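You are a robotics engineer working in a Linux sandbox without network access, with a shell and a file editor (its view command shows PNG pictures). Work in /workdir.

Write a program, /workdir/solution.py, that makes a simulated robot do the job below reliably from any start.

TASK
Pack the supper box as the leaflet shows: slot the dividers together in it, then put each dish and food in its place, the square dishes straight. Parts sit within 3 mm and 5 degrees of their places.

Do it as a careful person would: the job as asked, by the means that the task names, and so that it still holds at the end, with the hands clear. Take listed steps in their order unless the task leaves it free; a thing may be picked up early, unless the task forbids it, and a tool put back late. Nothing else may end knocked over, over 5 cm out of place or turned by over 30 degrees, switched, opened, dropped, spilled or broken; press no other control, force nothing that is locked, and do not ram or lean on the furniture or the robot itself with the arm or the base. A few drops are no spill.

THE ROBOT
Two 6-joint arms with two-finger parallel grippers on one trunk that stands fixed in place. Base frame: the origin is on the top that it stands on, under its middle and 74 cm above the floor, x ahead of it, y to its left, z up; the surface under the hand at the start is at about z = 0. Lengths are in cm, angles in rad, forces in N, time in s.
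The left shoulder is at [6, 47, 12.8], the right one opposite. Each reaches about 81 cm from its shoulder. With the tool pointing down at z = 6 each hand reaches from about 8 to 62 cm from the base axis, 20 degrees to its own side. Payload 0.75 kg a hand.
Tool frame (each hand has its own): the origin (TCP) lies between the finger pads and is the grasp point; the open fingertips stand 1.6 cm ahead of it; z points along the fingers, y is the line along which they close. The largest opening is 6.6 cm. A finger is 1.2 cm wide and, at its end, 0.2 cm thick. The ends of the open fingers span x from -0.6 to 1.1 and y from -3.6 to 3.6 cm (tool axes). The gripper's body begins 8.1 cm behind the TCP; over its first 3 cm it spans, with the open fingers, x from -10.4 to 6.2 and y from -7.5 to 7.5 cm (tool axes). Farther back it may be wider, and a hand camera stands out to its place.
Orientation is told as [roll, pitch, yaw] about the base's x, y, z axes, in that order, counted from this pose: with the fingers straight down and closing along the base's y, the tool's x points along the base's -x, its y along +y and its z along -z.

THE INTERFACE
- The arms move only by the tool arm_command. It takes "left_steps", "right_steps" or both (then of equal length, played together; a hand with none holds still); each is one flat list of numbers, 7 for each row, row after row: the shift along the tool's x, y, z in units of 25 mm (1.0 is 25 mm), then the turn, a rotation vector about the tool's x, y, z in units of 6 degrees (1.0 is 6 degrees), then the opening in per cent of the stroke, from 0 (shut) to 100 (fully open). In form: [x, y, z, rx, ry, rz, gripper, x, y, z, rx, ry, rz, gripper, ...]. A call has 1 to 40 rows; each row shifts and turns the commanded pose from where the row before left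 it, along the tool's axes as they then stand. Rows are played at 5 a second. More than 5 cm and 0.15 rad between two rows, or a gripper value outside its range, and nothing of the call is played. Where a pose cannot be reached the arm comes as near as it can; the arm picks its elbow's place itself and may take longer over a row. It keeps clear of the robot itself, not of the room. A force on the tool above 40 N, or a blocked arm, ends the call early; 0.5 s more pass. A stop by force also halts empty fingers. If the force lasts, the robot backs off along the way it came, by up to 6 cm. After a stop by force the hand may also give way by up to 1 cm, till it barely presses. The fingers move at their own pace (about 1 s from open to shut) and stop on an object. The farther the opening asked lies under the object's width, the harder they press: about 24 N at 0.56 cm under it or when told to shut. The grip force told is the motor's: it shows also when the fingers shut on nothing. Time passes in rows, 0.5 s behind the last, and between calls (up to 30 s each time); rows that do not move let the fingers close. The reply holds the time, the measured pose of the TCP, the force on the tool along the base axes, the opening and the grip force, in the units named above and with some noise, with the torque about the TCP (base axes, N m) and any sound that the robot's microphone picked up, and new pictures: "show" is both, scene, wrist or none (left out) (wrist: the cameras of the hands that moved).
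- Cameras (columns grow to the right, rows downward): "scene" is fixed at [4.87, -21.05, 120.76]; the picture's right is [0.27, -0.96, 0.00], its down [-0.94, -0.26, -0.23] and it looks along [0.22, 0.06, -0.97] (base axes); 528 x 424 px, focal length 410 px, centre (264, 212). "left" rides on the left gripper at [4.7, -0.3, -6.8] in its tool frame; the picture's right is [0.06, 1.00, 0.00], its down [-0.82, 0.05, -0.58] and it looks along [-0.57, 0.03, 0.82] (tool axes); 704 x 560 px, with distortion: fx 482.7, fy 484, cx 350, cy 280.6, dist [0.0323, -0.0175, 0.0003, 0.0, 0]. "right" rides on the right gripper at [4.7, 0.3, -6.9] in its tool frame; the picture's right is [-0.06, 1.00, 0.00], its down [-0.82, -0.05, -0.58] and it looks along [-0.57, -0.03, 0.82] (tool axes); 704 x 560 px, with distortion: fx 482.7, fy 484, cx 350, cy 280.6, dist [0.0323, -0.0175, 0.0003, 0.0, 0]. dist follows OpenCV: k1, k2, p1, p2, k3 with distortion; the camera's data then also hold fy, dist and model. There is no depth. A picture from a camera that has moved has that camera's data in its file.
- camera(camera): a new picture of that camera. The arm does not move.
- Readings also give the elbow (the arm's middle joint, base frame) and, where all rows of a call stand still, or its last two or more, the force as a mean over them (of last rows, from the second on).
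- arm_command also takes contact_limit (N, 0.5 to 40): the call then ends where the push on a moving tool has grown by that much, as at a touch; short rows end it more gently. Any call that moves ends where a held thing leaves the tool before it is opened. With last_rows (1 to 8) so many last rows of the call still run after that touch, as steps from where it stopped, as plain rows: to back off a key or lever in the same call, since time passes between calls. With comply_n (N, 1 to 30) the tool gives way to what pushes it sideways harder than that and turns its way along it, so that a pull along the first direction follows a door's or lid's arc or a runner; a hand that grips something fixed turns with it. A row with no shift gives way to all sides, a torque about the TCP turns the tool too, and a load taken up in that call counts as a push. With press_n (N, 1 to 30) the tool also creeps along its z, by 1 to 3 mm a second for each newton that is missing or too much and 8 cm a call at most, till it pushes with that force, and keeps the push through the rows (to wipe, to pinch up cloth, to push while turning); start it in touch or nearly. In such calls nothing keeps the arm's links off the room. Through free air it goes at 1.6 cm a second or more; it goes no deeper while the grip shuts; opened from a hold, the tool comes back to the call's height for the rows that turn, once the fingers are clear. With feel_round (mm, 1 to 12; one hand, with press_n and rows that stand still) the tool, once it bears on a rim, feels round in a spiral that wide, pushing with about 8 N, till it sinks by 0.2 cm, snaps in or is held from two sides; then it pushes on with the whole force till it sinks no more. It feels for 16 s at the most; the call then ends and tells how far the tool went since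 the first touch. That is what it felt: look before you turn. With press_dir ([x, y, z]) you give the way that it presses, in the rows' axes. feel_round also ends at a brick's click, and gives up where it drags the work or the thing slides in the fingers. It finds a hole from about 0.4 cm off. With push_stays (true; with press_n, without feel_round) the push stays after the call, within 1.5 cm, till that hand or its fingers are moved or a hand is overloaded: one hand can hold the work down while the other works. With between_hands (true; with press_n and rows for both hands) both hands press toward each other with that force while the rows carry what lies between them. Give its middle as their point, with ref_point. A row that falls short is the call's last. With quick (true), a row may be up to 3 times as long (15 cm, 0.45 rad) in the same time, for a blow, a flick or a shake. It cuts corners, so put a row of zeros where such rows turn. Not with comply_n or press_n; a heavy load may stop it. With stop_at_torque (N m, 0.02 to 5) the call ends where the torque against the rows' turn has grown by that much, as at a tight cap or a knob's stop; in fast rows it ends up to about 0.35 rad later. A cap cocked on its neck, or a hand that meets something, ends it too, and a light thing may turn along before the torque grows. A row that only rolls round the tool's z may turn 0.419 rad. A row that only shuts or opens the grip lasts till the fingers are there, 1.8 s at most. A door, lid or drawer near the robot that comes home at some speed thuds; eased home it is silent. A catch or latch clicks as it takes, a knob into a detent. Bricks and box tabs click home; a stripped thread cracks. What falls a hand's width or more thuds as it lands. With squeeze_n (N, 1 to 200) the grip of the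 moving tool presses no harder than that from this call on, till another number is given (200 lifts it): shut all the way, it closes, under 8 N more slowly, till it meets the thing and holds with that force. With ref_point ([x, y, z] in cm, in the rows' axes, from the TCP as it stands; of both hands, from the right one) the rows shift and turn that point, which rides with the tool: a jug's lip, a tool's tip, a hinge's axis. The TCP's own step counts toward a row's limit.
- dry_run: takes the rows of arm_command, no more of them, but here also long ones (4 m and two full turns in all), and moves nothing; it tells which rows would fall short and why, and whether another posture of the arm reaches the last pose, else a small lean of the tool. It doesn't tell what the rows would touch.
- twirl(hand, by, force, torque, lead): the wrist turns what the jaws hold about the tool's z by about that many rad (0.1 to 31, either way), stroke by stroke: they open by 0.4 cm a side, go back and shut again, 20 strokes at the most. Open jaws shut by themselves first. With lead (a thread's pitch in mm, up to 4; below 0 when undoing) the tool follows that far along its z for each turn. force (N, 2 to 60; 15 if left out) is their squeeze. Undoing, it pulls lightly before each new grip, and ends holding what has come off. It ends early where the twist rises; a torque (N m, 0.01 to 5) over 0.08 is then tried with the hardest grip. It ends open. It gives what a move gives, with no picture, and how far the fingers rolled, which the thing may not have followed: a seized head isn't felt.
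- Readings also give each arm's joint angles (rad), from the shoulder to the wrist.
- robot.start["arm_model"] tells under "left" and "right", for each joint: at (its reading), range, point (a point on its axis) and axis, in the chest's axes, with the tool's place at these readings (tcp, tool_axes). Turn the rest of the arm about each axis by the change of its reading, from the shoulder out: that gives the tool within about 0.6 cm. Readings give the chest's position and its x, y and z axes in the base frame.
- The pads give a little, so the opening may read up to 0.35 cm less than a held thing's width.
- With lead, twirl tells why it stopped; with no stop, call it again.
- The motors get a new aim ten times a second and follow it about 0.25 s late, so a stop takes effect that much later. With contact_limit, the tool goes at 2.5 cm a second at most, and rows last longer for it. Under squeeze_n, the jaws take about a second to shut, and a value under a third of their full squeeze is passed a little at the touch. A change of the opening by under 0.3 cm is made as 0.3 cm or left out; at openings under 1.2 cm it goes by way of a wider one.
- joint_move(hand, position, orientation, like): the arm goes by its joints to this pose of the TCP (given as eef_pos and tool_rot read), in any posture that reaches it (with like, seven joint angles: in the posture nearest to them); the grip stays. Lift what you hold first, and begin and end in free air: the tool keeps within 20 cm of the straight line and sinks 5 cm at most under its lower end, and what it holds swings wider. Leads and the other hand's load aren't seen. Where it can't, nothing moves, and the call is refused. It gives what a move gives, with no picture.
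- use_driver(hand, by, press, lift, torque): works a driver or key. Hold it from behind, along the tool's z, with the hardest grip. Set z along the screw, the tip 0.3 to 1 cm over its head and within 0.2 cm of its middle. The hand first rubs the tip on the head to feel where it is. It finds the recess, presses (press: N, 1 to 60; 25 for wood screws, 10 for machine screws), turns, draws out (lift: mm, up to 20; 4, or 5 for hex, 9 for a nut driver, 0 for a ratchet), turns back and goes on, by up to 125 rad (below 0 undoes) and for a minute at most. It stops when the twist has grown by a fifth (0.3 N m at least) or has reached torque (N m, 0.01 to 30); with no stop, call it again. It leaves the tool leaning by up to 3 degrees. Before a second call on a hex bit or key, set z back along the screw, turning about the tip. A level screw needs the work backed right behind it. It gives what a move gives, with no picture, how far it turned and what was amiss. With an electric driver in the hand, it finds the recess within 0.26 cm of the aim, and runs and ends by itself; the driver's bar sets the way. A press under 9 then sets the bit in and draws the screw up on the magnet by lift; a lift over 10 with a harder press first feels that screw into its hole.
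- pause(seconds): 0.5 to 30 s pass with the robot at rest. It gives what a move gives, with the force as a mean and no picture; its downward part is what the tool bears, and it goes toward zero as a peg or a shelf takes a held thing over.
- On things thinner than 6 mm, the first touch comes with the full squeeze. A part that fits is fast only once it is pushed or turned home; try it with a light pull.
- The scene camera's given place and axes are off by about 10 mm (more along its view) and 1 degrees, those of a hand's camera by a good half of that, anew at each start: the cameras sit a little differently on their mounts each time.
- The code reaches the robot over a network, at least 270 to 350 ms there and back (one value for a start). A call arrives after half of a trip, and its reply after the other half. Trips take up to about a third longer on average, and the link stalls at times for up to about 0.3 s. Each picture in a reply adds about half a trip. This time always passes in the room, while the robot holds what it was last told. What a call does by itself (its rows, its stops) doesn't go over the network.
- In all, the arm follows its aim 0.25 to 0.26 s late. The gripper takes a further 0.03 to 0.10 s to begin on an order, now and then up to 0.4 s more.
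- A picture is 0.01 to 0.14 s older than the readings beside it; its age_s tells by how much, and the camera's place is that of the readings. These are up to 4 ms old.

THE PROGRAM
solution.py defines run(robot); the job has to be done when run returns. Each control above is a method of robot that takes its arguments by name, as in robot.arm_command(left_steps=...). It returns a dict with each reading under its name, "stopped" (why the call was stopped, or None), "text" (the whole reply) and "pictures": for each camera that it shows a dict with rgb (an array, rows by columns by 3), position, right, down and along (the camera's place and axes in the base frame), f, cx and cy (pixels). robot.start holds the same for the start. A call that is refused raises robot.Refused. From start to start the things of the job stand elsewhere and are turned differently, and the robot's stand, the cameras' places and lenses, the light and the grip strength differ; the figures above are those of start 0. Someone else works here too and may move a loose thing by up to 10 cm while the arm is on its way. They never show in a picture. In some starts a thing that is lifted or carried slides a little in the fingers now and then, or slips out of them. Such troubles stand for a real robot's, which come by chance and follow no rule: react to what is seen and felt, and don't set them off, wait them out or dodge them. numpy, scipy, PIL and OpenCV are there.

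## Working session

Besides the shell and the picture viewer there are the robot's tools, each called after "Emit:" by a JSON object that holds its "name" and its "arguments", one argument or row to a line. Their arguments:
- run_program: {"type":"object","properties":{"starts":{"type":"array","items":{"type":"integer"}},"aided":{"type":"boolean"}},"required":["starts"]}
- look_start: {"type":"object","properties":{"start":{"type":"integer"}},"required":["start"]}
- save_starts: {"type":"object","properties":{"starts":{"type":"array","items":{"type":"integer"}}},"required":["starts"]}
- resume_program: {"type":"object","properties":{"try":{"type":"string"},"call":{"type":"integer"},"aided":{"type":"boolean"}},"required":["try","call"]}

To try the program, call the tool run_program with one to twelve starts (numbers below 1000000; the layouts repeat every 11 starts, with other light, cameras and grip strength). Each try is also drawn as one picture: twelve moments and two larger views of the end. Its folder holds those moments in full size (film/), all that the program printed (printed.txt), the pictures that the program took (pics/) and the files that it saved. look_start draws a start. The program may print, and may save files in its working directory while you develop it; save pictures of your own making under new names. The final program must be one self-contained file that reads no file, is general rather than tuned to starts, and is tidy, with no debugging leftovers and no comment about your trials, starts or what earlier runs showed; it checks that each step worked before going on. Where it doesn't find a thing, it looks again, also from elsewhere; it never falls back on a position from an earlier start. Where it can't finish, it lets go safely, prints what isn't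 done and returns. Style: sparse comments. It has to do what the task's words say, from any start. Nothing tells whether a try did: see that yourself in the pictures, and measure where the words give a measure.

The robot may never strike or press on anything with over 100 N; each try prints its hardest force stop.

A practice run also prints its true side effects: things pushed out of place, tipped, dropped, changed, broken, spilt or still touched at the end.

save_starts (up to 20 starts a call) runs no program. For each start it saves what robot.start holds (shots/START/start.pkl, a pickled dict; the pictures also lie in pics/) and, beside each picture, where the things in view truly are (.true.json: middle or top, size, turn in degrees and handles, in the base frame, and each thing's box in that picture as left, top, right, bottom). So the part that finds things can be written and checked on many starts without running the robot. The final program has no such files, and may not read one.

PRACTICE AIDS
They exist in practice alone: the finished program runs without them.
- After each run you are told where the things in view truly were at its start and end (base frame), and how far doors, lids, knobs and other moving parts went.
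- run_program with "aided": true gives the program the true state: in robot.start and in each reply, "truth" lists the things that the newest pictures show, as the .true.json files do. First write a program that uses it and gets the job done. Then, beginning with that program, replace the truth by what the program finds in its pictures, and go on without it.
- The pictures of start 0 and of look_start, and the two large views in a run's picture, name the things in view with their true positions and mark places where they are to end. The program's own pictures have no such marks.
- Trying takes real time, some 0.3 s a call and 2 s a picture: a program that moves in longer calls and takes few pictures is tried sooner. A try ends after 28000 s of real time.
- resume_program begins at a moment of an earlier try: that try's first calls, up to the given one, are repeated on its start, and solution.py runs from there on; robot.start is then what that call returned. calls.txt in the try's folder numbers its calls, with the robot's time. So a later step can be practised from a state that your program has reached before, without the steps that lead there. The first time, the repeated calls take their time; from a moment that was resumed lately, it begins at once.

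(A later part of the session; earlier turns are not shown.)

```bash
cd /workdir; cat src/80_packer.py src/90_run.py
```

```text
class Packer(Finder):
    """Moves the things to their places."""

    def effort(self, arm, tools, widths, thing):
        """The cost of each tool pose (inf where it is barred) and the gap around the hand there."""
        costs, blocks = strain(arm, tools), self.obstacles(thing)
        gaps = np.full(costs.shape, -1.0)
        for width in np.unique(widths):
            chosen = np.isfinite(costs) & (widths == width)
            if chosen.any():
                points, radii = hand_balls(width + 0.4, fine=True)
                points = moved(tools[chosen], points)
                near = [part for part in blocks if distance_to([part], points[:, 0]) < 20]
                leeway = self.leeway(*arm.balls(arm.solve(tools[chosen])))
                free = ((points[..., 2] - radii).min(-1) > 0.05) & (leeway > 0.1)
                gaps[chosen] = np.where(free, distance_to(near, points, radii), -1)
                costs[chosen] += np.maximum(2 - leeway, 0) ** 2
        costs += 4 * np.maximum(0.8 - gaps, 0) ** 2 + 15 * np.maximum(0.1 - gaps, 0)
        return np.where(gaps > -0.18, costs, np.inf), gaps

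    def onward(self, thing):
        """The cost of getting a thing to its place for each arm and way to grip it, and that of a detour."""
        tools = self.box @ thing.drop @ thing.place @ thing.grips
        costs = np.array([self.effort(arm, tools, thing.widths[:, None], thing)[0].min(1) for arm in self.arms])
        aside = np.abs(thing.grips[:, 0, 0, 3]) > 3
        costs[:, aside] = np.inf
        best = (costs + thing.fees).min(1, keepdims=True)
        if np.isinf(best).all():
            raise Trouble(f'the place of the {thing.kind.name} is out of reach')
        # A divider passes from hand to hand only if one of them holds it off its middle.
        passed = np.minimum(best[::-1] + 5, best + 10)
        detours = np.where(aside, passed, passed[::-1] + 5) if thing.divider else best.min() + 2.5
        return dict(zip(self.arms, thing.fees + np.minimum(costs, detours))), np.max(detours)

    def above(self, arm, tool):
        centres, radii = arm.balls(arm.solve(tool))
        return shift(z=max(TRAVEL_HEIGHT + 0.6 - (centres[:, 2] - radii).min(), 0)) @ tool

    def stuck(self, arm):
        return arm.held and self.slotted(arm.held, arm.load()).any()

    def rise(self, arm):
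        """Lifts a hand, unless that would lift the box."""
        tool = self.above(arm, arm.tool())
        if tool[2, 3] > arm.tool()[2, 3] + 0.5 and not self.stuck(arm):
            arm.slide(tool, learn=0)

    def choose(self, thing):
        """The arm, grip, width and opening that promise most."""
        options = []
        for arm, onward in self.onward(thing)[0].items():
            costs = self.effort(arm, thing.pose @ thing.grips, thing.widths[:, None], thing)[0]
            costs += onward[:, None] + self.random.uniform(0, 0.3, costs.shape)
            way, spin = cheapest(costs)
            options.append((costs[way, spin], arm, thing.grips[way, spin], thing.widths[way]))
        cost, arm, grip, width = min(options, key=first)
        note('choose', thing.kind.name, [option[0] for option in options], arm.name, lean(thing.pose @ grip @ UPSIDE_DOWN) / DEG, grip[:3, 3], width)
        if np.isinf(cost):
            raise Trouble(f'the {thing.kind.name} is out of reach')
        wider = np.linspace(0, 1.6, 17)
        gaps = self.effort(arm, np.array([thing.pose @ grip] * len(wider)), width + wider, thing)[1]
        return arm, grip, width, min(width + 0.4 + wider[gaps > np.minimum(gaps[0], wider / 2) - 0.03].max(), FULL_OPENING)

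    def take(self, arm, thing, pose, grip, width, standoff, doubt=0.4):
        """From the standoff, looks at a thing once more, goes in and grips it."""
        kind, view = thing.kind, self.snap(arm)
        spread = [0.1 if thing.divider else doubt, doubt, 0.05, 0.01, 0.01, doubt / kind.radius]
        fits = [kind.fit([view], pose @ shift(y=across), spread, (30, 14, 6, 3, 3), self.obstacles(thing), 0, level(pose))
                for across in ((0, 0.4, -0.4) if thing.divider else (0,))]
        seen, share = max(fits, key=lambda fit: fit[1] * kind.colouring([view], fit[0]))
        note('take', kind, view, share, kind.colouring([view], seen), seen, offset(pose, seen))
        if share < 0.4 or kind.colouring([view], seen) < 0.3:
            raise Trouble(f'the {kind.name} was not where it had been')
        if doubt < 0.1 or not kind.period:
            seen = shift(*(seen - pose)[:3, 3] * (doubt > 0.1)) @ pose
        arm.settle(standoff @ seen @ grip, np.eye(4), corners((1, width, 0)), 0.15)
        arm.nudge(seen @ grip, 3)
        arm.set_jaws(0, thing.squeeze)
        note('gripped', arm.opening, width, offset(seen @ grip, arm.tool()))
        if not 0.75 * width - 0.25 < arm.opening < width + 0.5:
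            arm.set_jaws(min(width + 1.5, FULL_OPENING))
            raise Trouble(f'the {kind.name} was not gripped well')
        # The pads centre the thing along their closing line only.
        arm.hold = shift(*offset(arm.tool(), seen @ grip)[:3] * [1, 0, 1]) @ inverse(grip)
        arm.held, arm.width, thing.pose = thing, width, None

    def pick(self, thing):
        thing.sure, boxed = False, self.in_box(thing.pose)
        arm, grip, width, opening = self.choose(thing)
        self.park(self.other(arm))
        arm.jaws = opening
        self.travel(arm, arm.solve(self.above(arm, thing.pose @ grip)))
        pose = self.as_read(self.snap(arm), thing.pose) if boxed else thing.pose
        standoff = shift(z=moved(pose, thing.kind.points)[:, 2].max() + 1 - (pose @ grip)[2, 3])
        arm.slide(standoff @ pose @ grip)
        self.take(arm, thing, pose, grip, width, standoff, 0.08 if boxed else 0.4)
        self.rise(arm)

    def release(self, arm, gap):
        thing = arm.held
        arm.held, thing.pose = None, arm.load()
        thing.tries += self.in_box(thing.pose) and not thing.divider
        arm.set_jaws(min(arm.width + 0.4 + np.clip(gap, 0, 1), FULL_OPENING))

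    def gauge(self, arm):
        """Measures with an arm's own camera how a thing sits in its hand; returns the picture."""
        kind, view, tool = arm.held.kind, self.snap(arm), arm.tool()
        squashed = tool @ np.diag([1, min((arm.opening + 0.2) / arm.width, 1), 1, 1]) @ arm.hold
        seen, share = kind.fit([view], squashed, [0.3, 0.1, 0.2, 0.02, 0.1, 0.03], (40, 20, 10, 5, 3, 3), play=0, frame=tool)
        seen = seen @ inverse(squashed) @ arm.load()
        note('gauge', kind, view, share, seen, (inverse(arm.tool()) @ seen - arm.hold)[:3, 3], offset(arm.load(), seen)[3:] / DEG)
        if share > 0.4:
            arm.hold = inverse(tool) @ seen
        return view

    def watch(self, arm):
        """Measures with the other arm's camera how a thing sits in the hand."""
        kind, pose = arm.held.kind, arm.load()
        views = self.inspect(moved(pose, kind.hull), 20 + 0.3 * kind.size[0], [self.other(arm)], [])
        if not views:
            return
        seen, share = kind.fit(views, pose, [0.5, 0.5, 0.4, 0.05, 0.05, 0.03], (30, 14, 6, 3, 3), play=0.1)
        note('watch', kind, views, share, seen, offset(pose, seen)[:3], offset(pose, seen)[3:] / DEG)
        if share > 0.4:
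            arm.hold = inverse(arm.tool()) @ seen

    def spot_check(self, arm):
        """Measures with the other arm's camera where a held divider is over the box; tells whether it was as expected."""
        thing, kind = arm.held, arm.held.kind
        points = np.vstack([moved(arm.load(), kind.hull), moved(self.box, BOX_RIM)])
        views = self.inspect(points, 20 + 0.3 * kind.size[0], [self.other(arm)], [], arm.load()[:3, 0])
        pose = arm.load()
        for view in views:
            self.anchor(view)
        seen, share, clear = self.fit_divider(thing, views, pose, 0.5) if views else (pose, 0, False)
        note('watch', kind, views, share, clear, seen, offset(pose, seen)[:3], offset(pose, seen)[3:] / DEG)
        if share < 0.4:
            raise Trouble(f'the {kind.name} cannot be seen in the hand')
        arm.hold = inverse(arm.tool()) @ self.follow_box(views) @ seen
        return clear and (np.abs(moved(inverse(pose) @ seen, thing.ends) - thing.ends) < [0.15, 0.15, 0.4]).all()

    def vantage(self, arm, tool):
        """A pose at or beside a tool pose from which the hand's camera sees the box, past the load, in both directions."""
        steps = grid(*[np.arange(-9, 10, 3)] * 2)
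        tools, eye = np.array([shift(*step) @ tool for step in steps]), arm.mount[None, :3, 3]
        fingers, worth, joints = finger_mask(arm, arm.opening, 10), 16, arm.solve(tools)
        for line in BOX_LINES:
            points = moved(inverse(tools) @ self.box, line)
            hidden = (marked(fingers, project(arm.lens, moved(inverse(arm.mount), points))) | (length(points - eye) > 26)
                      | blocked([(arm.hold, arm.held.kind.size / 2 + 0.2)], eye, points))
            worth = np.minimum(worth, (~hidden).sum(1))
        good = within_limits(joints) & (self.room(arm, joints) > 0) & (np.abs(joints - arm.solve(tool)).max(1) < 0.5)
        best = np.argmax(worth * good - 0.5 * length(steps))
        note('vantage', steps[best], worth[best], worth[24])
        return tools[best]

    def put(self, arm, place, gap):
        thing, kind = arm.held, arm.held.kind
        self.park(self.other(arm))
        over = self.above(arm, place @ inverse(arm.hold))
        self.travel(arm, arm.solve(self.vantage(arm, over) if self.in_box(place) else over))
        aim = self.as_read(self.gauge(arm), place)
        arm.slide(over, shift(z=BOX_HEIGHT + 0.7 - kind.foot(aim)) @ aim @ inverse(arm.hold))
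        arm.settle(shift(z=0.4) @ aim, arm.hold, corners(kind.size * [0.7, 0.7, 0]), [0.07, 0.07, 0.2])
        arm.nudge(aim @ inverse(arm.hold), 2)
        note('put', offset(aim, arm.load()))
        self.release(arm, gap)
        thing.pose = place
        self.rise(arm)

    def insert(self, arm, place):
        """Starts a divider at a place in the box: one end dips and finds the wall, so that the other clears the rim."""
        thing = arm.held
        mouths = [place @ shift(*end + [-0.3 * np.sign(end[0]), 0, SLOT_DEPTH]) for end in thing.ends]
        hovers = np.array([mouth @ shift(z=0.55) @ turn(Y, 1.5 / end[0]) @ shift(*-end) for mouth, end in zip(mouths, thing.ends)])
        costs = strain(arm, self.box @ hovers @ inverse(arm.hold))
        which = np.argmin(costs + 0.05 * length((self.box @ mouths - arm.shoulder)[:, :2, 3]))
        hover, end = hovers[which], thing.ends[which]
        self.travel(arm, arm.solve(self.above(arm, shift(z=1) @ self.box @ hover @ inverse(arm.hold))))
        for k in range(5):
            arm.relax()
            if (self.spot_check(arm) and k) or k == 4:
                break
            arm.settle(self.box @ hover, arm.hold, thing.ends, [0.12, 0.15, 0.2])
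            note('hover', which, moved(inverse(self.box @ hover) @ arm.load(), thing.ends) - thing.ends)
        corner = inverse(arm.tool()) @ righted(arm.load() @ shift(*end))
        for onward, depth in ((0, 0.35), (0.5, 0.7)):
            arm.feel(self.box @ mouths[which] @ shift(onward * np.sign(end[0]), 0, -depth), corner, [0, 0.33, 0, 0, 0, 0])
        self.work_in(arm)

    def work_in(self, arm):
        """Gets the second end of a held divider into its slot and pushes both in, else takes the first one out again."""
        thing = arm.held
        for k in range(5):
            self.spot_check(arm)
            inside, place = self.slotted(thing, arm.load()), self.box @ thing.place
            note('ends', moved(inverse(place) @ arm.load(), thing.ends) - [0, 0, SLOT_DEPTH / 2])
            if inside.sum() != 1 or k == 4:
                break
            if k:
                arm.relax()
            place = place @ turn(Z, np.pi * (place[:3, 0] @ arm.load()[:3, 0] < 0))
            end, middle = thing.ends[inside][0], inverse(arm.tool()) @ righted(arm.load())
            depth = SLOT_TOP - moved(arm.load(), end[None])[0, 2]
            for other in (0.6, -0.7):
                goal = place @ shift(0.35 * np.sign(end[0]), 0, SLOT_DEPTH + (other - depth) / 2)
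                arm.feel(goal, middle, np.array([0, 1, 0, 0, 0, -1 / end[0]]) * 0.33 * (other < 0))
            arm.hold = inverse(arm.tool()) @ righted(arm.load())
        arm.set_jaws(0)
        if inside.all():
            arm.press(arm.tool()[2, 3] - (arm.load() - thing.drop @ thing.place)[2, 3] + 0.2, 22)
            arm.relax()
            self.release(arm, 1)
        elif inside.any():
            self.draw_out(arm)
        self.rise(arm)

    def draw_out(self, arm):
        """Pulls the lower end of a divider out of its slot while the other hand holds the box down."""
        pose, helper = arm.load(), self.other(arm)
        spots = [flat(x, 9.3 * way, 0, BOX_HEIGHT) for x in (-11, -7, 0, 7, 11) for way in (1, -1)]
        spots += [flat(13.8 * way, y, np.pi / 2, BOX_HEIGHT) for y in (-6, 6) for way in (1, -1)]
        _, tool = self.come_over([helper], self.box @ spots, 2, arm.held)
        helper.settle(shift(z=0.6) @ tool, np.eye(4), np.zeros((1, 3)), 0.15)
        helper.slide(shift(z=-0.2) @ tool, learn=0)
        helper.press(tool[2, 3] - 1, 18)
        lifted = shift(z=0.6) @ arm.tool()
        away = shift(*level(pose)[:3, 0] * np.sign(pose[2, 0]) * 2.6) @ lifted
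        arm.slide(lifted, away, self.above(arm, shift(z=2) @ away), pace=0.4, learn=0)
        self.rise(helper)

    def come_over(self, arms, spots, opening, thing):
        """Brings both fingertips of an arm over one of the spots on an edge; returns the arm and the tool pose there."""
        tools = np.array([spot @ pointing(yaw * DEG, tilt * DEG) for spot in spots for yaw in (90, -90) for tilt in range(-45, 46, 5)])
        costs = np.array([self.effort(arm, shift(z=0.5) @ tools, opening, thing)[0] + 10 * (1 + tools[:, 2, 2]) for arm in arms])
        if len(arms) == 1:
            rooms = np.min([self.room(arms[0], arms[0].solve(shift(z=up) @ tools), 0) for up in (0, 5)], 0)
            costs += np.where(rooms > 0, np.maximum(3 - rooms, 0), np.inf)
        which, best = cheapest(costs)
        arm = arms[which]
        note('over', costs.min(), arm.name, lean(tools[best] @ UPSIDE_DOWN) / DEG, tools[best])
        if np.isinf(costs.min()):
            raise Trouble('the place to press on is out of reach')
        self.park(self.other(arm))
        arm.jaws = opening
        self.travel(arm, arm.solve(shift(z=2.5) @ self.above(arm, tools[best])))
        return arm, self.as_read(self.snap(arm), tools[best])

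    def seat(self, thing):
        """Pushes a divider home with both fingertips on its edge, where it stands highest."""
        place = self.box @ thing.place
        slope = thing.pose[2, 0] * np.sign(thing.pose[:3, 0] @ place[:3, 0])
        along = np.clip(slope * thing.ends[1, 0] ** 2, -3.2, 3.2)
        proud = thing.pose[2, 3] - place[2, 3] + slope * along + abs(slope) * FULL_OPENING / 2
        note('seat', along, proud)
        thing.sure, thing.tries = False, thing.tries + 1
        arm, tool = self.come_over(self.arms, [place @ shift(along, 0, SLOT_DEPTH / 2)], FULL_OPENING, thing)
        arm.settle(shift(z=proud + 0.7) @ tool, np.eye(4), corners((0, FULL_OPENING, 0)), 0.15)
        arm.slide(shift(z=proud - 0.2) @ tool, learn=0)
        arm.press(tool[2, 3] - 0.8, min(18 + 4 * thing.tries, 30))
        thing.pose = shift(z=np.clip(arm.tool()[2, 3] - tool[2, 3], 0, SLOT_DEPTH - 0.5)) @ self.box @ thing.place
        self.rise(arm)

    def relay(self, arm):
        """A free place on the table from which a thing gets on best, and the gap there; None if there is none."""
        thing = arm.held
        spots = self.random.uniform([8, -45, -np.pi], [58, 45, np.pi], (1500, 3))
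        poses = np.array([flat(*spot, thing.kind.size[2] / 2) for spot in spots])
        blocks = self.obstacles(thing) + self.furniture + POLE + STANDS
        poses = poses[distance_to(blocks, poses[:, None, :3, 3]) > thing.kind.radius + 2.5]
        poses = poses[np.isfinite(strain(arm, poses @ inverse(arm.hold)))][:150]
        costs, gaps = self.effort(arm, poses @ inverse(arm.hold), arm.width, thing)
        costs += np.min([(strain(other, poses[:, None, None] @ thing.grips).min(2) + onward).min(1)
                         for other, onward in self.onward(thing)[0].items()], 0)
        note('relay', len(poses), costs.min(initial=np.inf))
        return (poses[costs.argmin()], gaps[costs.argmin()]) if np.isfinite(costs).any() else None

    def meeting(self, giver):
        """The giver's joints, and a grip and width for the other hand, for a handover in the air."""
        thing, taker = giver.held, self.other(giver)
        mine, radii = hand_balls(giver.opening + 1)
        theirs = moved(giver.hold @ thing.grips, np.array([hand_balls(width + 2)[0] for width in thing.widths])[:, None])
        apart = np.min([(length(theirs - centre) - radii - radius).min(-1) for centre, radius in zip(mine, radii)], 0)
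        fees = self.onward(thing)[0][taker][:, None] + np.maximum(3 - apart, 0) + np.where(apart > 1, 0, np.inf)
        ways, spins = np.unravel_index(np.argsort(fees, None)[:40], fees.shape)
        poses = np.array([shift(*self.random.uniform([18, -20, 14], [45, 20, 32])) @ turn(Z, self.random.uniform(0, 2 * np.pi))
                          @ motion(np.r_[0, 0, 0, self.random.normal(0, self.random.choice([0.1, 1]), 3)]) for _ in range(3000)])
        joints = giver.solve(poses @ inverse(giver.hold))
        poses, joints = poses[within_limits(joints)], joints[within_limits(joints)]
        tools = poses[:, None] @ thing.grips[ways, spins]
        reaches = taker.solve(np.array([tools, tools @ shift(z=-8)]))
        costs = np.where(within_limits(reaches).all(0), stiffness(reaches).sum(0), np.inf)
        costs += fees[ways, spins] + (2 * stiffness(joints) + 1 - poses[:, 2, 2])[:, None]
        for k, j in zip(*np.unravel_index(np.argsort(costs, None)[:300], costs.shape)):
            if (np.isfinite(costs[k, j]) and self.room(taker, reaches[1, k, j], mate=joints[k]) > 1
                    and self.room(giver, joints[k], mate=reaches[1, k, j]) > 1):
                note('meeting', costs[k, j], apart[ways[j], spins[j]], poses[k][:3, 3], lean(poses[k]) / DEG)
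                return joints[k], thing.grips[ways[j], spins[j]], thing.widths[ways[j]]
        raise Trouble(f'the {thing.kind.name} cannot be handed over')

    def hand_over(self, giver):
        thing, taker = giver.held, self.other(giver)
        joints, grip, width = self.meeting(giver)
        self.park(taker)
        self.travel(giver, joints)
        self.watch(giver)
        pose, taker.jaws = giver.load(), min(width + 2.2, FULL_OPENING)
        tool = pose @ grip
        self.travel(taker, taker.solve(tool @ shift(z=-8)))
        standoff = shift(*-(1 - moved(inverse(grip), thing.kind.points)[:, 2].min().clip(-3, 0)) * tool[:3, 2])
        taker.slide(standoff @ tool)
        self.take(taker, thing, pose, grip, width, standoff)
        self.release(giver, 1)
        thing.pose = None
        giver.slide(giver.tool() @ shift(z=-7), learn=0)

    def deliver(self, arm):
        """Takes what an arm holds to its place, or passes it on."""
        thing = arm.held
        places = self.box @ thing.place @ thing.spins
        costs, gaps = self.effort(arm, thing.drop @ places @ inverse(arm.hold), arm.width, thing)
        best = costs.argmin()
        note('deliver', thing.kind.name, arm.name, costs[best], gaps[best])
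        if costs[best] < self.onward(thing)[1] + 1 and not (thing.divider and abs(inverse(arm.hold)[0, 3]) > 3):
            return self.insert(arm, thing.place @ thing.spins[best]) if thing.divider else self.put(arm, places[best], gaps[best])
        spot = None if thing.divider else self.relay(arm)
        return self.put(arm, *spot) if spot else self.hand_over(arm)

    def recover(self):
        """Notes a lost load and lifts the hands."""
        for arm in self.arms:
            if arm.held:
                arm.play([arm.aimed()] * 4)
                if arm.opening < 0.3 * arm.width:
                    thing, pose = arm.held, level(arm.load())
                    arm.held, thing.pose = None, thing.kind.resting(pose, 0)
            try:
                self.rise(arm)
            except Trouble as trouble:
                print(f'Lifting the hand: {trouble}.')

    def pack(self, thing):
        """Works on a thing until it is seen in its place; tells whether it needed a touch."""
        tries, thing.sure, thing.done = thing.tries, thing.sure and not thing.done, False
        twin = self.things[2]
        for _ in range(30):
            note('step', self, thing)
            try:
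                holders = [arm for arm in self.arms if arm.held]
                if holders:
                    (self.work_in if self.stuck(holders[0]) else self.deliver)(holders[0])
                elif not thing.sure:
                    self.locate(thing)
                elif self.in_place(thing):
                    thing.done = True
                    return thing.tries > tries
                elif self.slotted(thing, thing.pose).all():
                    self.seat(thing)
                elif thing is self.things[1] and twin.pose is not None and lean(thing.pose) > lean(twin.pose) + 0.3:
                    thing.pose, twin.pose, thing.sure = twin.pose, thing.pose, False
                else:
                    self.pick(thing)
            except Trouble as trouble:
                print(f'Packing the {thing.kind.name}: {trouble}.')
                self.recover()
        raise Trouble(f'the {thing.kind.name} is not in its place')

    def pack_all(self):
        """Packs everything, then goes over it again until nothing needs a touch."""
        for thing in self.things:
            self.pack(thing)
        for _ in range(3):
            for thing in self.things:
                thing.tries += 1
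            if not any([self.pack(thing) for thing in self.things if not thing.divider]):
                break

    def let_go(self, arm):
        """Sets down what an arm still holds and folds it away."""
        self.rise(arm)
        if arm.held:
            spot = None if self.stuck(arm) else self.relay(arm)
            if spot:
                self.put(arm, *spot)
            else:
                arm.press(0, 8)
                arm.relax()
                self.release(arm, 1)
                self.rise(arm)
        self.park(arm)


def run(robot):
    packer = Packer(robot)
    try:
        packer.take_stock()
        packer.pack_all()
        print('The supper box is packed.')
    except Trouble as trouble:
        print(f'Giving up: {trouble}. Not in place:', ', '.join(thing.kind.name for thing in packer.things if not thing.done))
    for arm in packer.arms:
        try:
            packer.let_go(arm)
        except Trouble as trouble:
            print(f'The {arm.name} arm is not folded away: {trouble}.')
```

```bash
cd /workdir; cat dev/harness.py dev/off.py dev/ed.py dev/build.sh dev/mont.py; cat solution.py
```

```text
"""dev wrapper: logging, overlays, checkpoints"""
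import sys,os,pickle,time,traceback,glob
sys.path.insert(0,'/workdir/dev')
import sol; from sol import *
from rec import Rec,Replay,load,unpack,End
import show
from mont import mont
np.set_printoptions(precision=2,suppress=True,linewidth=250)
NAMES={BOWL:"little blue bowl",WHITE_DISH:"square white dish",GREEN_DISH:"square green dish",RADISH:"simmered radish round",SALMON:"grilled salmon piece",OMELETTE:"rolled omelette slice",RICE:"moulded rice cake",POT:"lidded soy pot",SWEET:"pink bean sweet",LONG_DIVIDER:'long divider',SHORT_DIVIDER:'short divider'}
ARM=('errors','aim','sag','band','way','jaws','hold','width','gain')
def state(p):
    return dict(arms=[{**{k:getattr(a,k) for k in ARM},'held':a.held and p.things.index(a.held)} for a in p.arms],things=[{k:v for k,v in vars(t).items() if k in('pose','sure','tries','done')} for t in p.things],
                rest={k:v for k,v in vars(p).items() if k not in('arms','things')})
def restore(p,S):
    for a,d in zip(p.arms,S['arms']):
        for k in ARM: setattr(a,k,d.get(k,np.zeros(6)))
        a.set_errors(d['errors']); a.held=None if d['held'] is None else p.things[d['held']]
    for t,d in zip(p.things,S['things']): vars(t).update(d if isinstance(d,dict) else dict(pose=d[0],sure=d[1]))
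    vars(p).update(S['rest'])
def overlay(v,kind,pose):
    im=show.base(v); p=inverse(v.camera)@pose
    try:
        P,_,_=kind.outline(p,90); show.dots(im,project(v.lens,moved(p,P)),(255,255,0))
    except Exception: pass
    return im
class Log:
    def __init__(s,robot,base=0,pics=True):
        s.r=robot; s.f=open('log.txt','w'); s.base=base; s.p=None; s.t0=time.time(); s.k=0; s.pics=pics; os.makedirs('ov',exist_ok=True); os.makedirs('ck',exist_ok=True)
    def fmt(s,a):
        if isinstance(a,(View,Packer)): return ''
        if isinstance(a,Thing): return a.kind.name
        if isinstance(a,Kind): return a.name
        if isinstance(a,(float,np.floating)): return '%.2f'%a
        if isinstance(a,(list,tuple)): return ' '.join(s.fmt(b) for b in a)
        if isinstance(a,np.ndarray) and a.shape==(4,4): return '<%.2f %.2f %.2f y%.1f t%.1f>'%(*a[:3,3],heading(a)/DEG,lean(a)/DEG)
        if isinstance(a,np.ndarray): return ' '.join(str(a).split())
        return str(a)
    def truth(s,kind,pose):
        s.d=None; T=[t for t in s.r.last.get('truth') or [] if t['name']==NAMES.get(kind)]; B=s.r.truth.get('lacquer supper box')
        if not T or not B or s.p.box is None: return ''
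        tb=flat(*B['centre'][:2],B['yaw']*DEG); tb=tb@turn(Z,np.pi*(tb[:2,0]@s.p.box[:2,0]<0)); M=s.p.box@inverse(tb)
        t=min(T,key=lambda t:length(moved(M,np.array([t['centre']]))[0]-pose[:3,3])); tp=M@flat(*t['centre'][:2],t['yaw']*DEG,t['centre'][2]); per=kind.period/DEG
        s.d=level(pose)[:3,:3].T@(tp-pose)[:3,3]
        return ' TRUE d%s y%.1f t%d'%(s.fmt(level(pose)[:3,:3].T@(tp-pose)[:3,3]),((heading(tp)-heading(pose))/DEG+per/2)%per-per/2 if per else 0,t['tilt'])
    def __call__(s,tag,*a):
        n=s.base+s.r.n; line=s.fmt(a)
        kind=next((x for x in a if isinstance(x,Kind)),None); pose=next((x for x in a if isinstance(x,np.ndarray) and x.shape==(4,4)),None)
        views=[v for x in a for v in (x if isinstance(x,list) else [x]) if isinstance(v,View)]
        if kind and pose is not None:
            line+=s.truth(kind,pose)
            if views and s.pics: mont([show.text(overlay(v,kind,pose),'%d %s'%(n,tag)) for v in views],'ov/%03d_%s.jpg'%(n,tag),len(views))
        if tag=='step': pickle.dump(state(a[0]),open('ck/%d.pkl'%n,'wb'))
        s.f.write('%d t%.0f r%.0f %s %s\n'%(n,s.r.last['time_s'],time.time()-s.t0,tag,' '.join(line.split()))); s.f.flush()
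        if s.r.n>s.calls and tag=='step': raise Abort()
class Abort(BaseException): pass
def go(robot,resume=None,body=None,record=True,troubles=6,cheat=False,calls=1600):
    robot=Rec(robot) if record else robot; log=Log(robot,resume[1] if resume else 0); sol.note=log; log.calls=calls
    left=[troubles]
    def pr(*a):
        log('PRINT',*a); print(*a); left[0]-=1
        if left[0]<0: raise Abort()
    sol.print=pr
    init=Packer.__init__
    def hooked(p,r):
        log.p=p
        if resume:
            now=r.start; r.start=pickle.load(open('/workdir/runs/%s/start.pkl'%resume[0],'rb')); init(p,r)
            restore(p,pickle.load(open('/workdir/runs/%s/ck/%d.pkl'%resume,'rb')))
            for a in p.arms: a.read(now)
        else: init(p,r)
        pickle.dump(r.start,open('start.pkl','wb'))
    Packer.__init__=hooked
    if cheat:
        watch=Packer.watch
        def cheated(p,arm,*a):
            out=watch(p,arm,*a); pose=arm.tool()@arm.hold; log.truth(arm.held.kind,pose)
            if log.d is not None and abs(log.d[0])>.25: log('CHEAT',log.d); arm.hold=arm.hold@shift(log.d[0])
            return out
        Packer.watch=cheated
    if resume: Packer.take_stock=lambda p:None
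    try: body(Packer(robot)) if body else sol.run(robot)
    except Abort: log('ABORT')
    except Exception: log('CRASH',traceback.format_exc()); print(traceback.format_exc()[-600:])
    finally: Packer.__init__=init
def auto(robot,cands):
    for name,n in cands:
        r=load('/workdir/runs/%s/rec.pkl'%name); base=int(open('/workdir/runs/%s/log.txt'%name).readline().split()[0]) if 'calibrated' not in open('/workdir/runs/%s/log.txt'%name).read() else 0
        if n-base<len(r) and all(np.abs(np.subtract(r[n-base][2][h+'_eef_pos'],robot.start[h+'_eef_pos'])).max()<.5 for h in('left','right')): return name,n
    raise SystemExit('no match')
def stocked(batch):
    """replaces take_stock by what an earlier batch found on the same start"""
    def take_stock(p):
        mine=p.arms[0].robot.start['pictures']['scene']['rgb'].astype(float)
        d=min(glob.glob('/workdir/runs/%s_*'%batch),key=lambda d:np.abs(pickle.load(open(d+'/start.pkl','rb'))['pictures']['scene']['rgb']-mine).mean())
        S=pickle.load(open(d+'/ck/%d.pkl'%min(int(os.path.basename(f)[:-4]) for f in glob.glob(d+'/ck/*.pkl')),'rb'))
        for a,s in zip(p.arms,S['arms']): a.set_errors(s['errors']); a.gain=s['gain']
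        for t,s in zip(p.things,S['things']): vars(t).update(s)
        vars(p).update(S['rest']); sol.note('calibrated',p.box)
    Packer.take_stock=take_stock
"""offline: rebuild a Packer at a checkpoint of a run"""
import sys,os,pickle,glob,time
os.environ['OMP_NUM_THREADS']='1'
sys.path.insert(0,'/workdir/dev')
import harness,sol,show
from sol import *
from rec import load,unpack
from mont import mont
class Run:
    def __init__(s,name):
        s.dir=glob.glob('/workdir/runs/%s*'%name)[0]; s.L=load(s.dir+'/rec.pkl')
        n=int(open(s.dir+'/log.txt').readline().split()[0]); s.base=n if 'calibrated' not in open(s.dir+'/log.txt').read() else 0
        s.cks=sorted(int(os.path.basename(f)[:-4]) for f in glob.glob(s.dir+'/ck/*.pkl'))
    def reply(s,n): return unpack(s.L[n-s.base][2])
    def packer(s,n):
        class R: start=pickle.load(open(s.dir+'/start.pkl','rb'))
        p=Packer(R); harness.restore(p,pickle.load(open(s.dir+'/ck/%d.pkl'%max([k for k in s.cks if k<=n] or s.cks[:1]),'rb')))
        for a in p.arms: a.read(s.L[n-s.base][2])
        return p
    def view(s,p,n):
        r=s.reply(n); name=list(r['pictures'])[0]; arm=p.arms[name=='right']
        for a in p.arms: a.read(r)
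        v=View(arm,r['pictures'][name]['rgb']); v.mate=p.other(arm).joints; v.hide(p.other(arm)); v.n=n; v.truth=r.get('truth'); return v
    def shots(s,n,count): return [k for k in range(s.base+1,n+1) if s.L[k-s.base][2]['pictures']][-count:]
def stock_views(R):
    n=int([l for l in open(R.dir+'/log.txt') if ' calibrated ' in l][-1].split()[0]); p=R.packer(R.cks[0])
    V=[R.view(p,k) for k in R.shots(n,99)]
    T={}
    for r in R.L[:n+1]:
        for t in r[2].get('truth') or []: T[t['name']]=t
    return p,V,T
class _A: size=(704,560)
class V(View):
    camera=None
    def __init__(s,d): s.rgb,h,s.camera,s.lens,g=d; s.hidden=h.copy(); s.arm=_A(); s.arm.gain=g
KIND={k.name:k for k in harness.NAMES}
np.set_printoptions(precision=2,suppress=True,linewidth=200)
def sub(f,a,b):
    import glob
    f=glob.glob('/workdir/src/%s*'%f)[0]; s=open(f).read(); assert s.count(a)==1,(f,a,s.count(a)); open(f,'w').write(s.replace(a,b))

def cut(f,a,b,new):
    import glob
    s=open(glob.glob('/workdir/src/%s*'%f)[0]).read(); i=s.index(a); j=s.index(b,i) if b else len(s); sub(f,s[i:j],new)
#!/bin/sh
cd /workdir; cat src/*.py > dev/sol.py
cat >> dev/sol.py <<'F'


def note(*a):
    pass
F
import sys,cv2,numpy as np,os
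def mont(files,out,cols=3,scale=1.0,rot=False):
    ims=[]
    for f in files:
        im=cv2.imread(f) if isinstance(f,str) else f
        if rot: im=im[::-1,::-1].copy()
        if scale!=1: im=cv2.resize(im,None,fx=scale,fy=scale,interpolation=cv2.INTER_AREA if scale<1 else cv2.INTER_CUBIC)
        if isinstance(f,str): cv2.putText(im,os.path.basename(f)[:-4],(4,16),0,.5,(0,255,0),1)
        ims.append(im)
    H=max(i.shape[0] for i in ims);W=max(i.shape[1] for i in ims)
    rows=(len(ims)+cols-1)//cols
    o=np.zeros((rows*H,cols*W,3),np.uint8)
    for k,im in enumerate(ims): o[k//cols*H:k//cols*H+im.shape[0],k%cols*W:k%cols*W+im.shape[1]]=im
    cv2.imwrite(out,o)
if __name__=='__main__':
    mont(sys.argv[4:],sys.argv[1],int(sys.argv[2]),float(sys.argv[3].rstrip('r')),sys.argv[3].endswith('r'))
import sys; sys.path.insert(0,'/workdir/dev'); import harness
def body(p):
    p.take_stock()
    for t in p.things[:1]: p.pack(t)
def run(robot):
    harness.stocked('039'); harness.go(robot,body=body,troubles=1,calls=100)
```

```bash
cd /workdir; ls runs/041_start55 runs/041_start55/film runs/041_start55/ov; nproc; free -g; cat runs/041_start55/printed.txt | tail -20; grep -E " (feel|ends|PRINT|hover|over|press|watch) " runs/041_start55/log.txt | awk '{$2="";$3="";print}' | cut -c1-130
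```

```text
runs/041_start55:
calls.txt
ck
film
film.png
log.txt
ov
pics
printed.txt
rec.pkl
solution.py
start.pkl

runs/041_start55/film:
00_0s.png
01_16s.png
02_37s.png
03_56s.png
04_78s.png
05_101s.png
06_131s.png
07_158s.png
08_189s.png
09_223s.png
10_267s.png
11_313s.png

runs/041_start55/ov:
005_examine.jpg
010_take.jpg
022_watch.jpg
030_watch.jpg
041_watch.jpg
057_watch.jpg
076_watch.jpg
2
               total        used        free      shared  buff/cache   available
Mem:               3           0           3           0           0           3
Swap:              0           0           0
Packing the long divider: the left arm was stopped (out of reach).
22   watch long divider 0.98 True <37.14 -15.12 11.29 y-66.6 t6.1> [-0.09 0.02 0.06] [0.16 0.44 0.11] TRUE d[ 0.06 -0.08 0.01] y-0
25   hover 0 [[ 0.09 -0.01 0.19] [ 0.09 -0.07 0.22]]
30   watch long divider 0.78 True <37.49 -15.36 8.56 y-66.9 t6.8> [ 0.06 -0.07 0.09] [ 0.1 -0.08 0.01] TRUE d[ 0.01 0. -0.06] y0.1
30   feel 0 [-0.18 0.07 -1.34] [-0. 0. 0.08] 0.80 -1.10 -1.60
31   feel 1 [-0.21 0.04 -1.25] [0.02 0.17 0.26] 1.40 -2.50 0.50
32   feel 2 [-0.09 -0.05 -0.85] [0.1 0.17 0.07] 1.40 -1.70 -0.20
33   feel 3 [-0.12 0.04 -0.74] [0.03 0.29 0.28] 0.40 0.70 -0.30
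34   feel 4 [-0.11 -0.02 -0.07] [-0.13 0.87 0.13] 3.50 -7.30 1.30
34   feel 0 [-0.62 -0.03 -0.41] [-0.13 0.87 0.13] 3.50 -7.30 1.30
35   feel 1 [-0.5 0.1 -0.24] [-0.3 0.7 -0.13] 3.60 -7.90 0.60
36   feel 2 [-0.08 0.1 -0.12] [-0.19 -0.39 0.05] 1.90 -4.30 0.40
37   feel 3 [ 0. 0.08 -0.11] [ 0.11 -0.63 -0.06] 1.80 -2.20 -1.40
41   watch long divider 0.93 True <37.60 -15.28 6.85 y-67.0 t5.0> [ 0.65 0.09 -0.09] [-0.1 1.08 -0.2 ] TRUE d[ 0.06 -0.04 -0.05] y
41   ends [[ 13.03 -0.08 -0.3 ] [-13.67 -0.01 2.01]]
41   feel 0 [-0.51 -0.05 -0.7 ] [0. 0. 0.15] 0.40 -0.70 -0.20
42   feel 1 [-0.36 -0.04 -0.38] [ 0.04 -0.17 0.2 ] 2.80 -3.40 -0.70
43   feel 2 [-0.16 -0.08 -0.19] [ 0.2 -0.87 -0.18] 2.50 -4.60 -1.20
44   feel 3 [-0.09 0.04 -0.15] [ 0.25 -1.21 0.4 ] 2.10 -4.80 -0.80
45   feel 4 [-0.06 -0.03 -0.15] [ 0.27 -1.27 0.02] 3.10 -6.00 0.10
46   feel 5 [ 0.03 -0.06 -0.07] [ 0.27 -1.27 0.03] 3.30 -6.90 0.50
46   feel 0 [ 0.04 -0.06 -0.72] [ 0.27 -1.27 0.03] 3.30 -6.90 0.50
47   feel 1 [ 0.09 -0.08 -0.45] [ 0.08 -0.87 -0.31] 1.10 -5.50 0.00
48   feel 2 [ 0.09 -0.07 -0.43] [0.02 0.01 0.12] 0.80 -1.90 4.60
49   feel 3 [ 0.02 0.04 -0.4 ] [-0.29 1.1 0.02] 1.60 -5.00 4.30
50   feel 4 [ 0.02 0.04 -0.29] [-0.16 1.74 0.14] 0.50 -0.40 4.90
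51   feel 5 [-0.03 -0. -0.26] [-0.42 2.15 -0. ] 1.80 -3.20 1.30
52   feel 6 [-0.04 -0.15 -0.2 ] [-0.32 2.55 -0.19] 3.60 -4.60 5.90
53   feel 7 [ 0. -0.04 -0.13] [-0.57 2.67 -0.04] 4.00 -6.50 6.70
57   watch long divider 0.98 True <37.36 -14.81 5.81 y-66.7 t1.7> [ 0.68 -0. 0.21] [ 0.03 -1.68 0.09] TRUE d[ 0.04 -0.06 -0.01] y0
57   ends [[ 13.06 -0.05 -0.58] [-13.72 -0.03 0.21]]
58   feel 0 [-0.56 0.09 0.08] [-0. -0. 0.5] 3.10 -7.50 -1.30
59   feel 1 [-0.14 -0.05 0.2 ] [ 0.29 -1.75 -0.18] 0.30 -3.20 -1.90
60   feel 2 [ 0.08 -0.08 0.19] [ 0.5 -2.97 -0.3 ] 0.70 -2.50 -0.90
61   feel 3 [ 0.12 -0.11 0.15] [ 0.31 -3.13 -0.12] -2.00 2.90 -2.20
62   feel 4 [-0.12 -0.11 -0.12] [ 0.27 -2.26 0.17] -0.80 0.50 -0.50
63   feel 5 [-0.14 -0.15 -0.13] [ 0.21 -2.03 0.02] 1.00 -1.30 -0.40
64   feel 6 [ 0. -0.12 -0.04] [ 0.34 -2.5 0.08] 1.40 -1.60 -0.60
64   feel 0 [ 0.03 -0.12 -0.69] [ 0.34 -2.5 0.08] 1.40 -1.60 -0.60
65   feel 1 [-0.01 -0. -0.53] [ 0.15 -1.86 0.24] 1.50 -3.20 0.50
66   feel 2 [-0.06 0.13 -0.44] [ 0.09 -0.7 0.13] 2.50 -3.40 3.30
67   feel 3 [-0.04 0.02 -0.61] [ 0.24 0.27 -0.24] 1.20 -1.10 4.20
68   feel 4 [-0.09 0.08 -0.66] [-0.03 1.11 0.29] -0.20 -0.80 7.90
69   feel 5 [-0.16 -0.01 -0.71] [-0.31 2.2 -0.26] 2.50 -2.40 7.90
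70   feel 6 [-0.18 0.1 -0.72] [-0.46 2.75 0.29] 0.70 -0.40 8.60
71   feel 7 [-0.2 -0.05 -0.69] [-0.41 3.19 -0.34] 1.40 -2.00 7.70
76   watch long divider 0.93 True <36.90 -14.23 5.96 y-68.3 t6.5> [ 0.52 0.04 -0.03] [ 0.14 -6.41 -0.95] TRUE d[-0.02 -0.02 0.04] 
76   ends [[ 12.84 -0.16 -1.55] [-13.77 0.55 1.49]]
77   feel 0 [-0.48 0.32 -0.63] [-0. 0. 2.16] 4.00 -6.20 -1.20
78   feel 1 [-0.32 -0.12 -0.56] [ 0.2 -0.35 0.47] 2.70 -4.40 0.00
79   feel 2 [-0.26 -0.08 -0.57] [ 0.2 -0.09 0.79] 4.50 -7.30 1.40
80   feel 3 [-0.11 -0.27 -0.62] [ 0.22 0.28 -0.12] 5.80 -6.70 2.60
81   feel 4 [-0.09 -0.12 -0.77] [-0.17 0.98 0.43] 4.60 -6.10 5.10
82   feel 5 [-0.02 -0.08 -0.94] [-0.36 2.06 0.59] 4.60 -3.50 7.50
83   feel 6 [ 0.07 -0.17 -0.99] [-0.7 3.16 0.17] 3.60 -1.20 7.00
84   feel 7 [ 0.06 -0.1 -0.98] [-1.01 3.78 0.28] 2.60 0.30 8.70
85   feel 8 [-0.01 -0.06 -1.12] [-1.16 4.56 0.22] 5.40 -2.20 7.90
86   feel 0 [-0.6 -0.13 -2.41] [-1.42 6.8 0.16] 6.00 -6.50 6.30
87   feel 1 [-0.04 0.11 -1.77] [-1.43 4.68 0.89] 5.00 -4.10 5.50
88   feel 2 [-0.25 0.17 -2.03] [-1.62 5.7 1.16] 4.00 -6.40 8.10
89   feel 3 [ 0.21 0.18 -1.53] [-1.43 4.08 0.94] 1.40 1.20 8.20
90   feel 4 [ 0.07 0.25 -1.67] [-1.63 4.81 1.35] 5.80 -5.30 8.50
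91   feel 5 [ 0.09 0.25 -1.69] [-1.47 5.2 1.39] 3.00 -0.50 8.70
92   feel 6 [ 0.04 0.19 -1.74] [-1.65 5.77 1.41] 1.10 2.70 9.70
93   feel 7 [-0.03 0.01 -1.8 ] [-1.89 6.23 0.87] 4.20 -1.50 6.70
94   feel 8 [-0.07 0.24 -1.8 ] [-1.68 6.71 1.22] -1.40 6.90 6.70
95   feel 9 [-0.1 0.1 -1.78] [-1.64 6.49 0.69] -0.90 6.40 3.80
96   feel 10 [-0.27 0.86 -1.81] [-1.05 6.84 2.09] 0.60 6.60 4.20
97   feel 11 [-0.6 1.11 -1.84] [-0.18 6.68 1.49] -1.30 4.90 1.10
98   feel 12 [-0.96 1.47 -2.15] [-0.44 7.64 2.09] 0.10 2.50 -0.20
99   feel 13 [-0.63 2.18 -1.72] [0.35 5.98 3.39] 0.90 -1.20 1.10
100   feel 14 [-0.89 2.07 -2.08] [0.07 6.32 3.15] -0.70 3.10 0.60
101   PRINT Packing the long divider: the left arm was stopped (out of reach).
```

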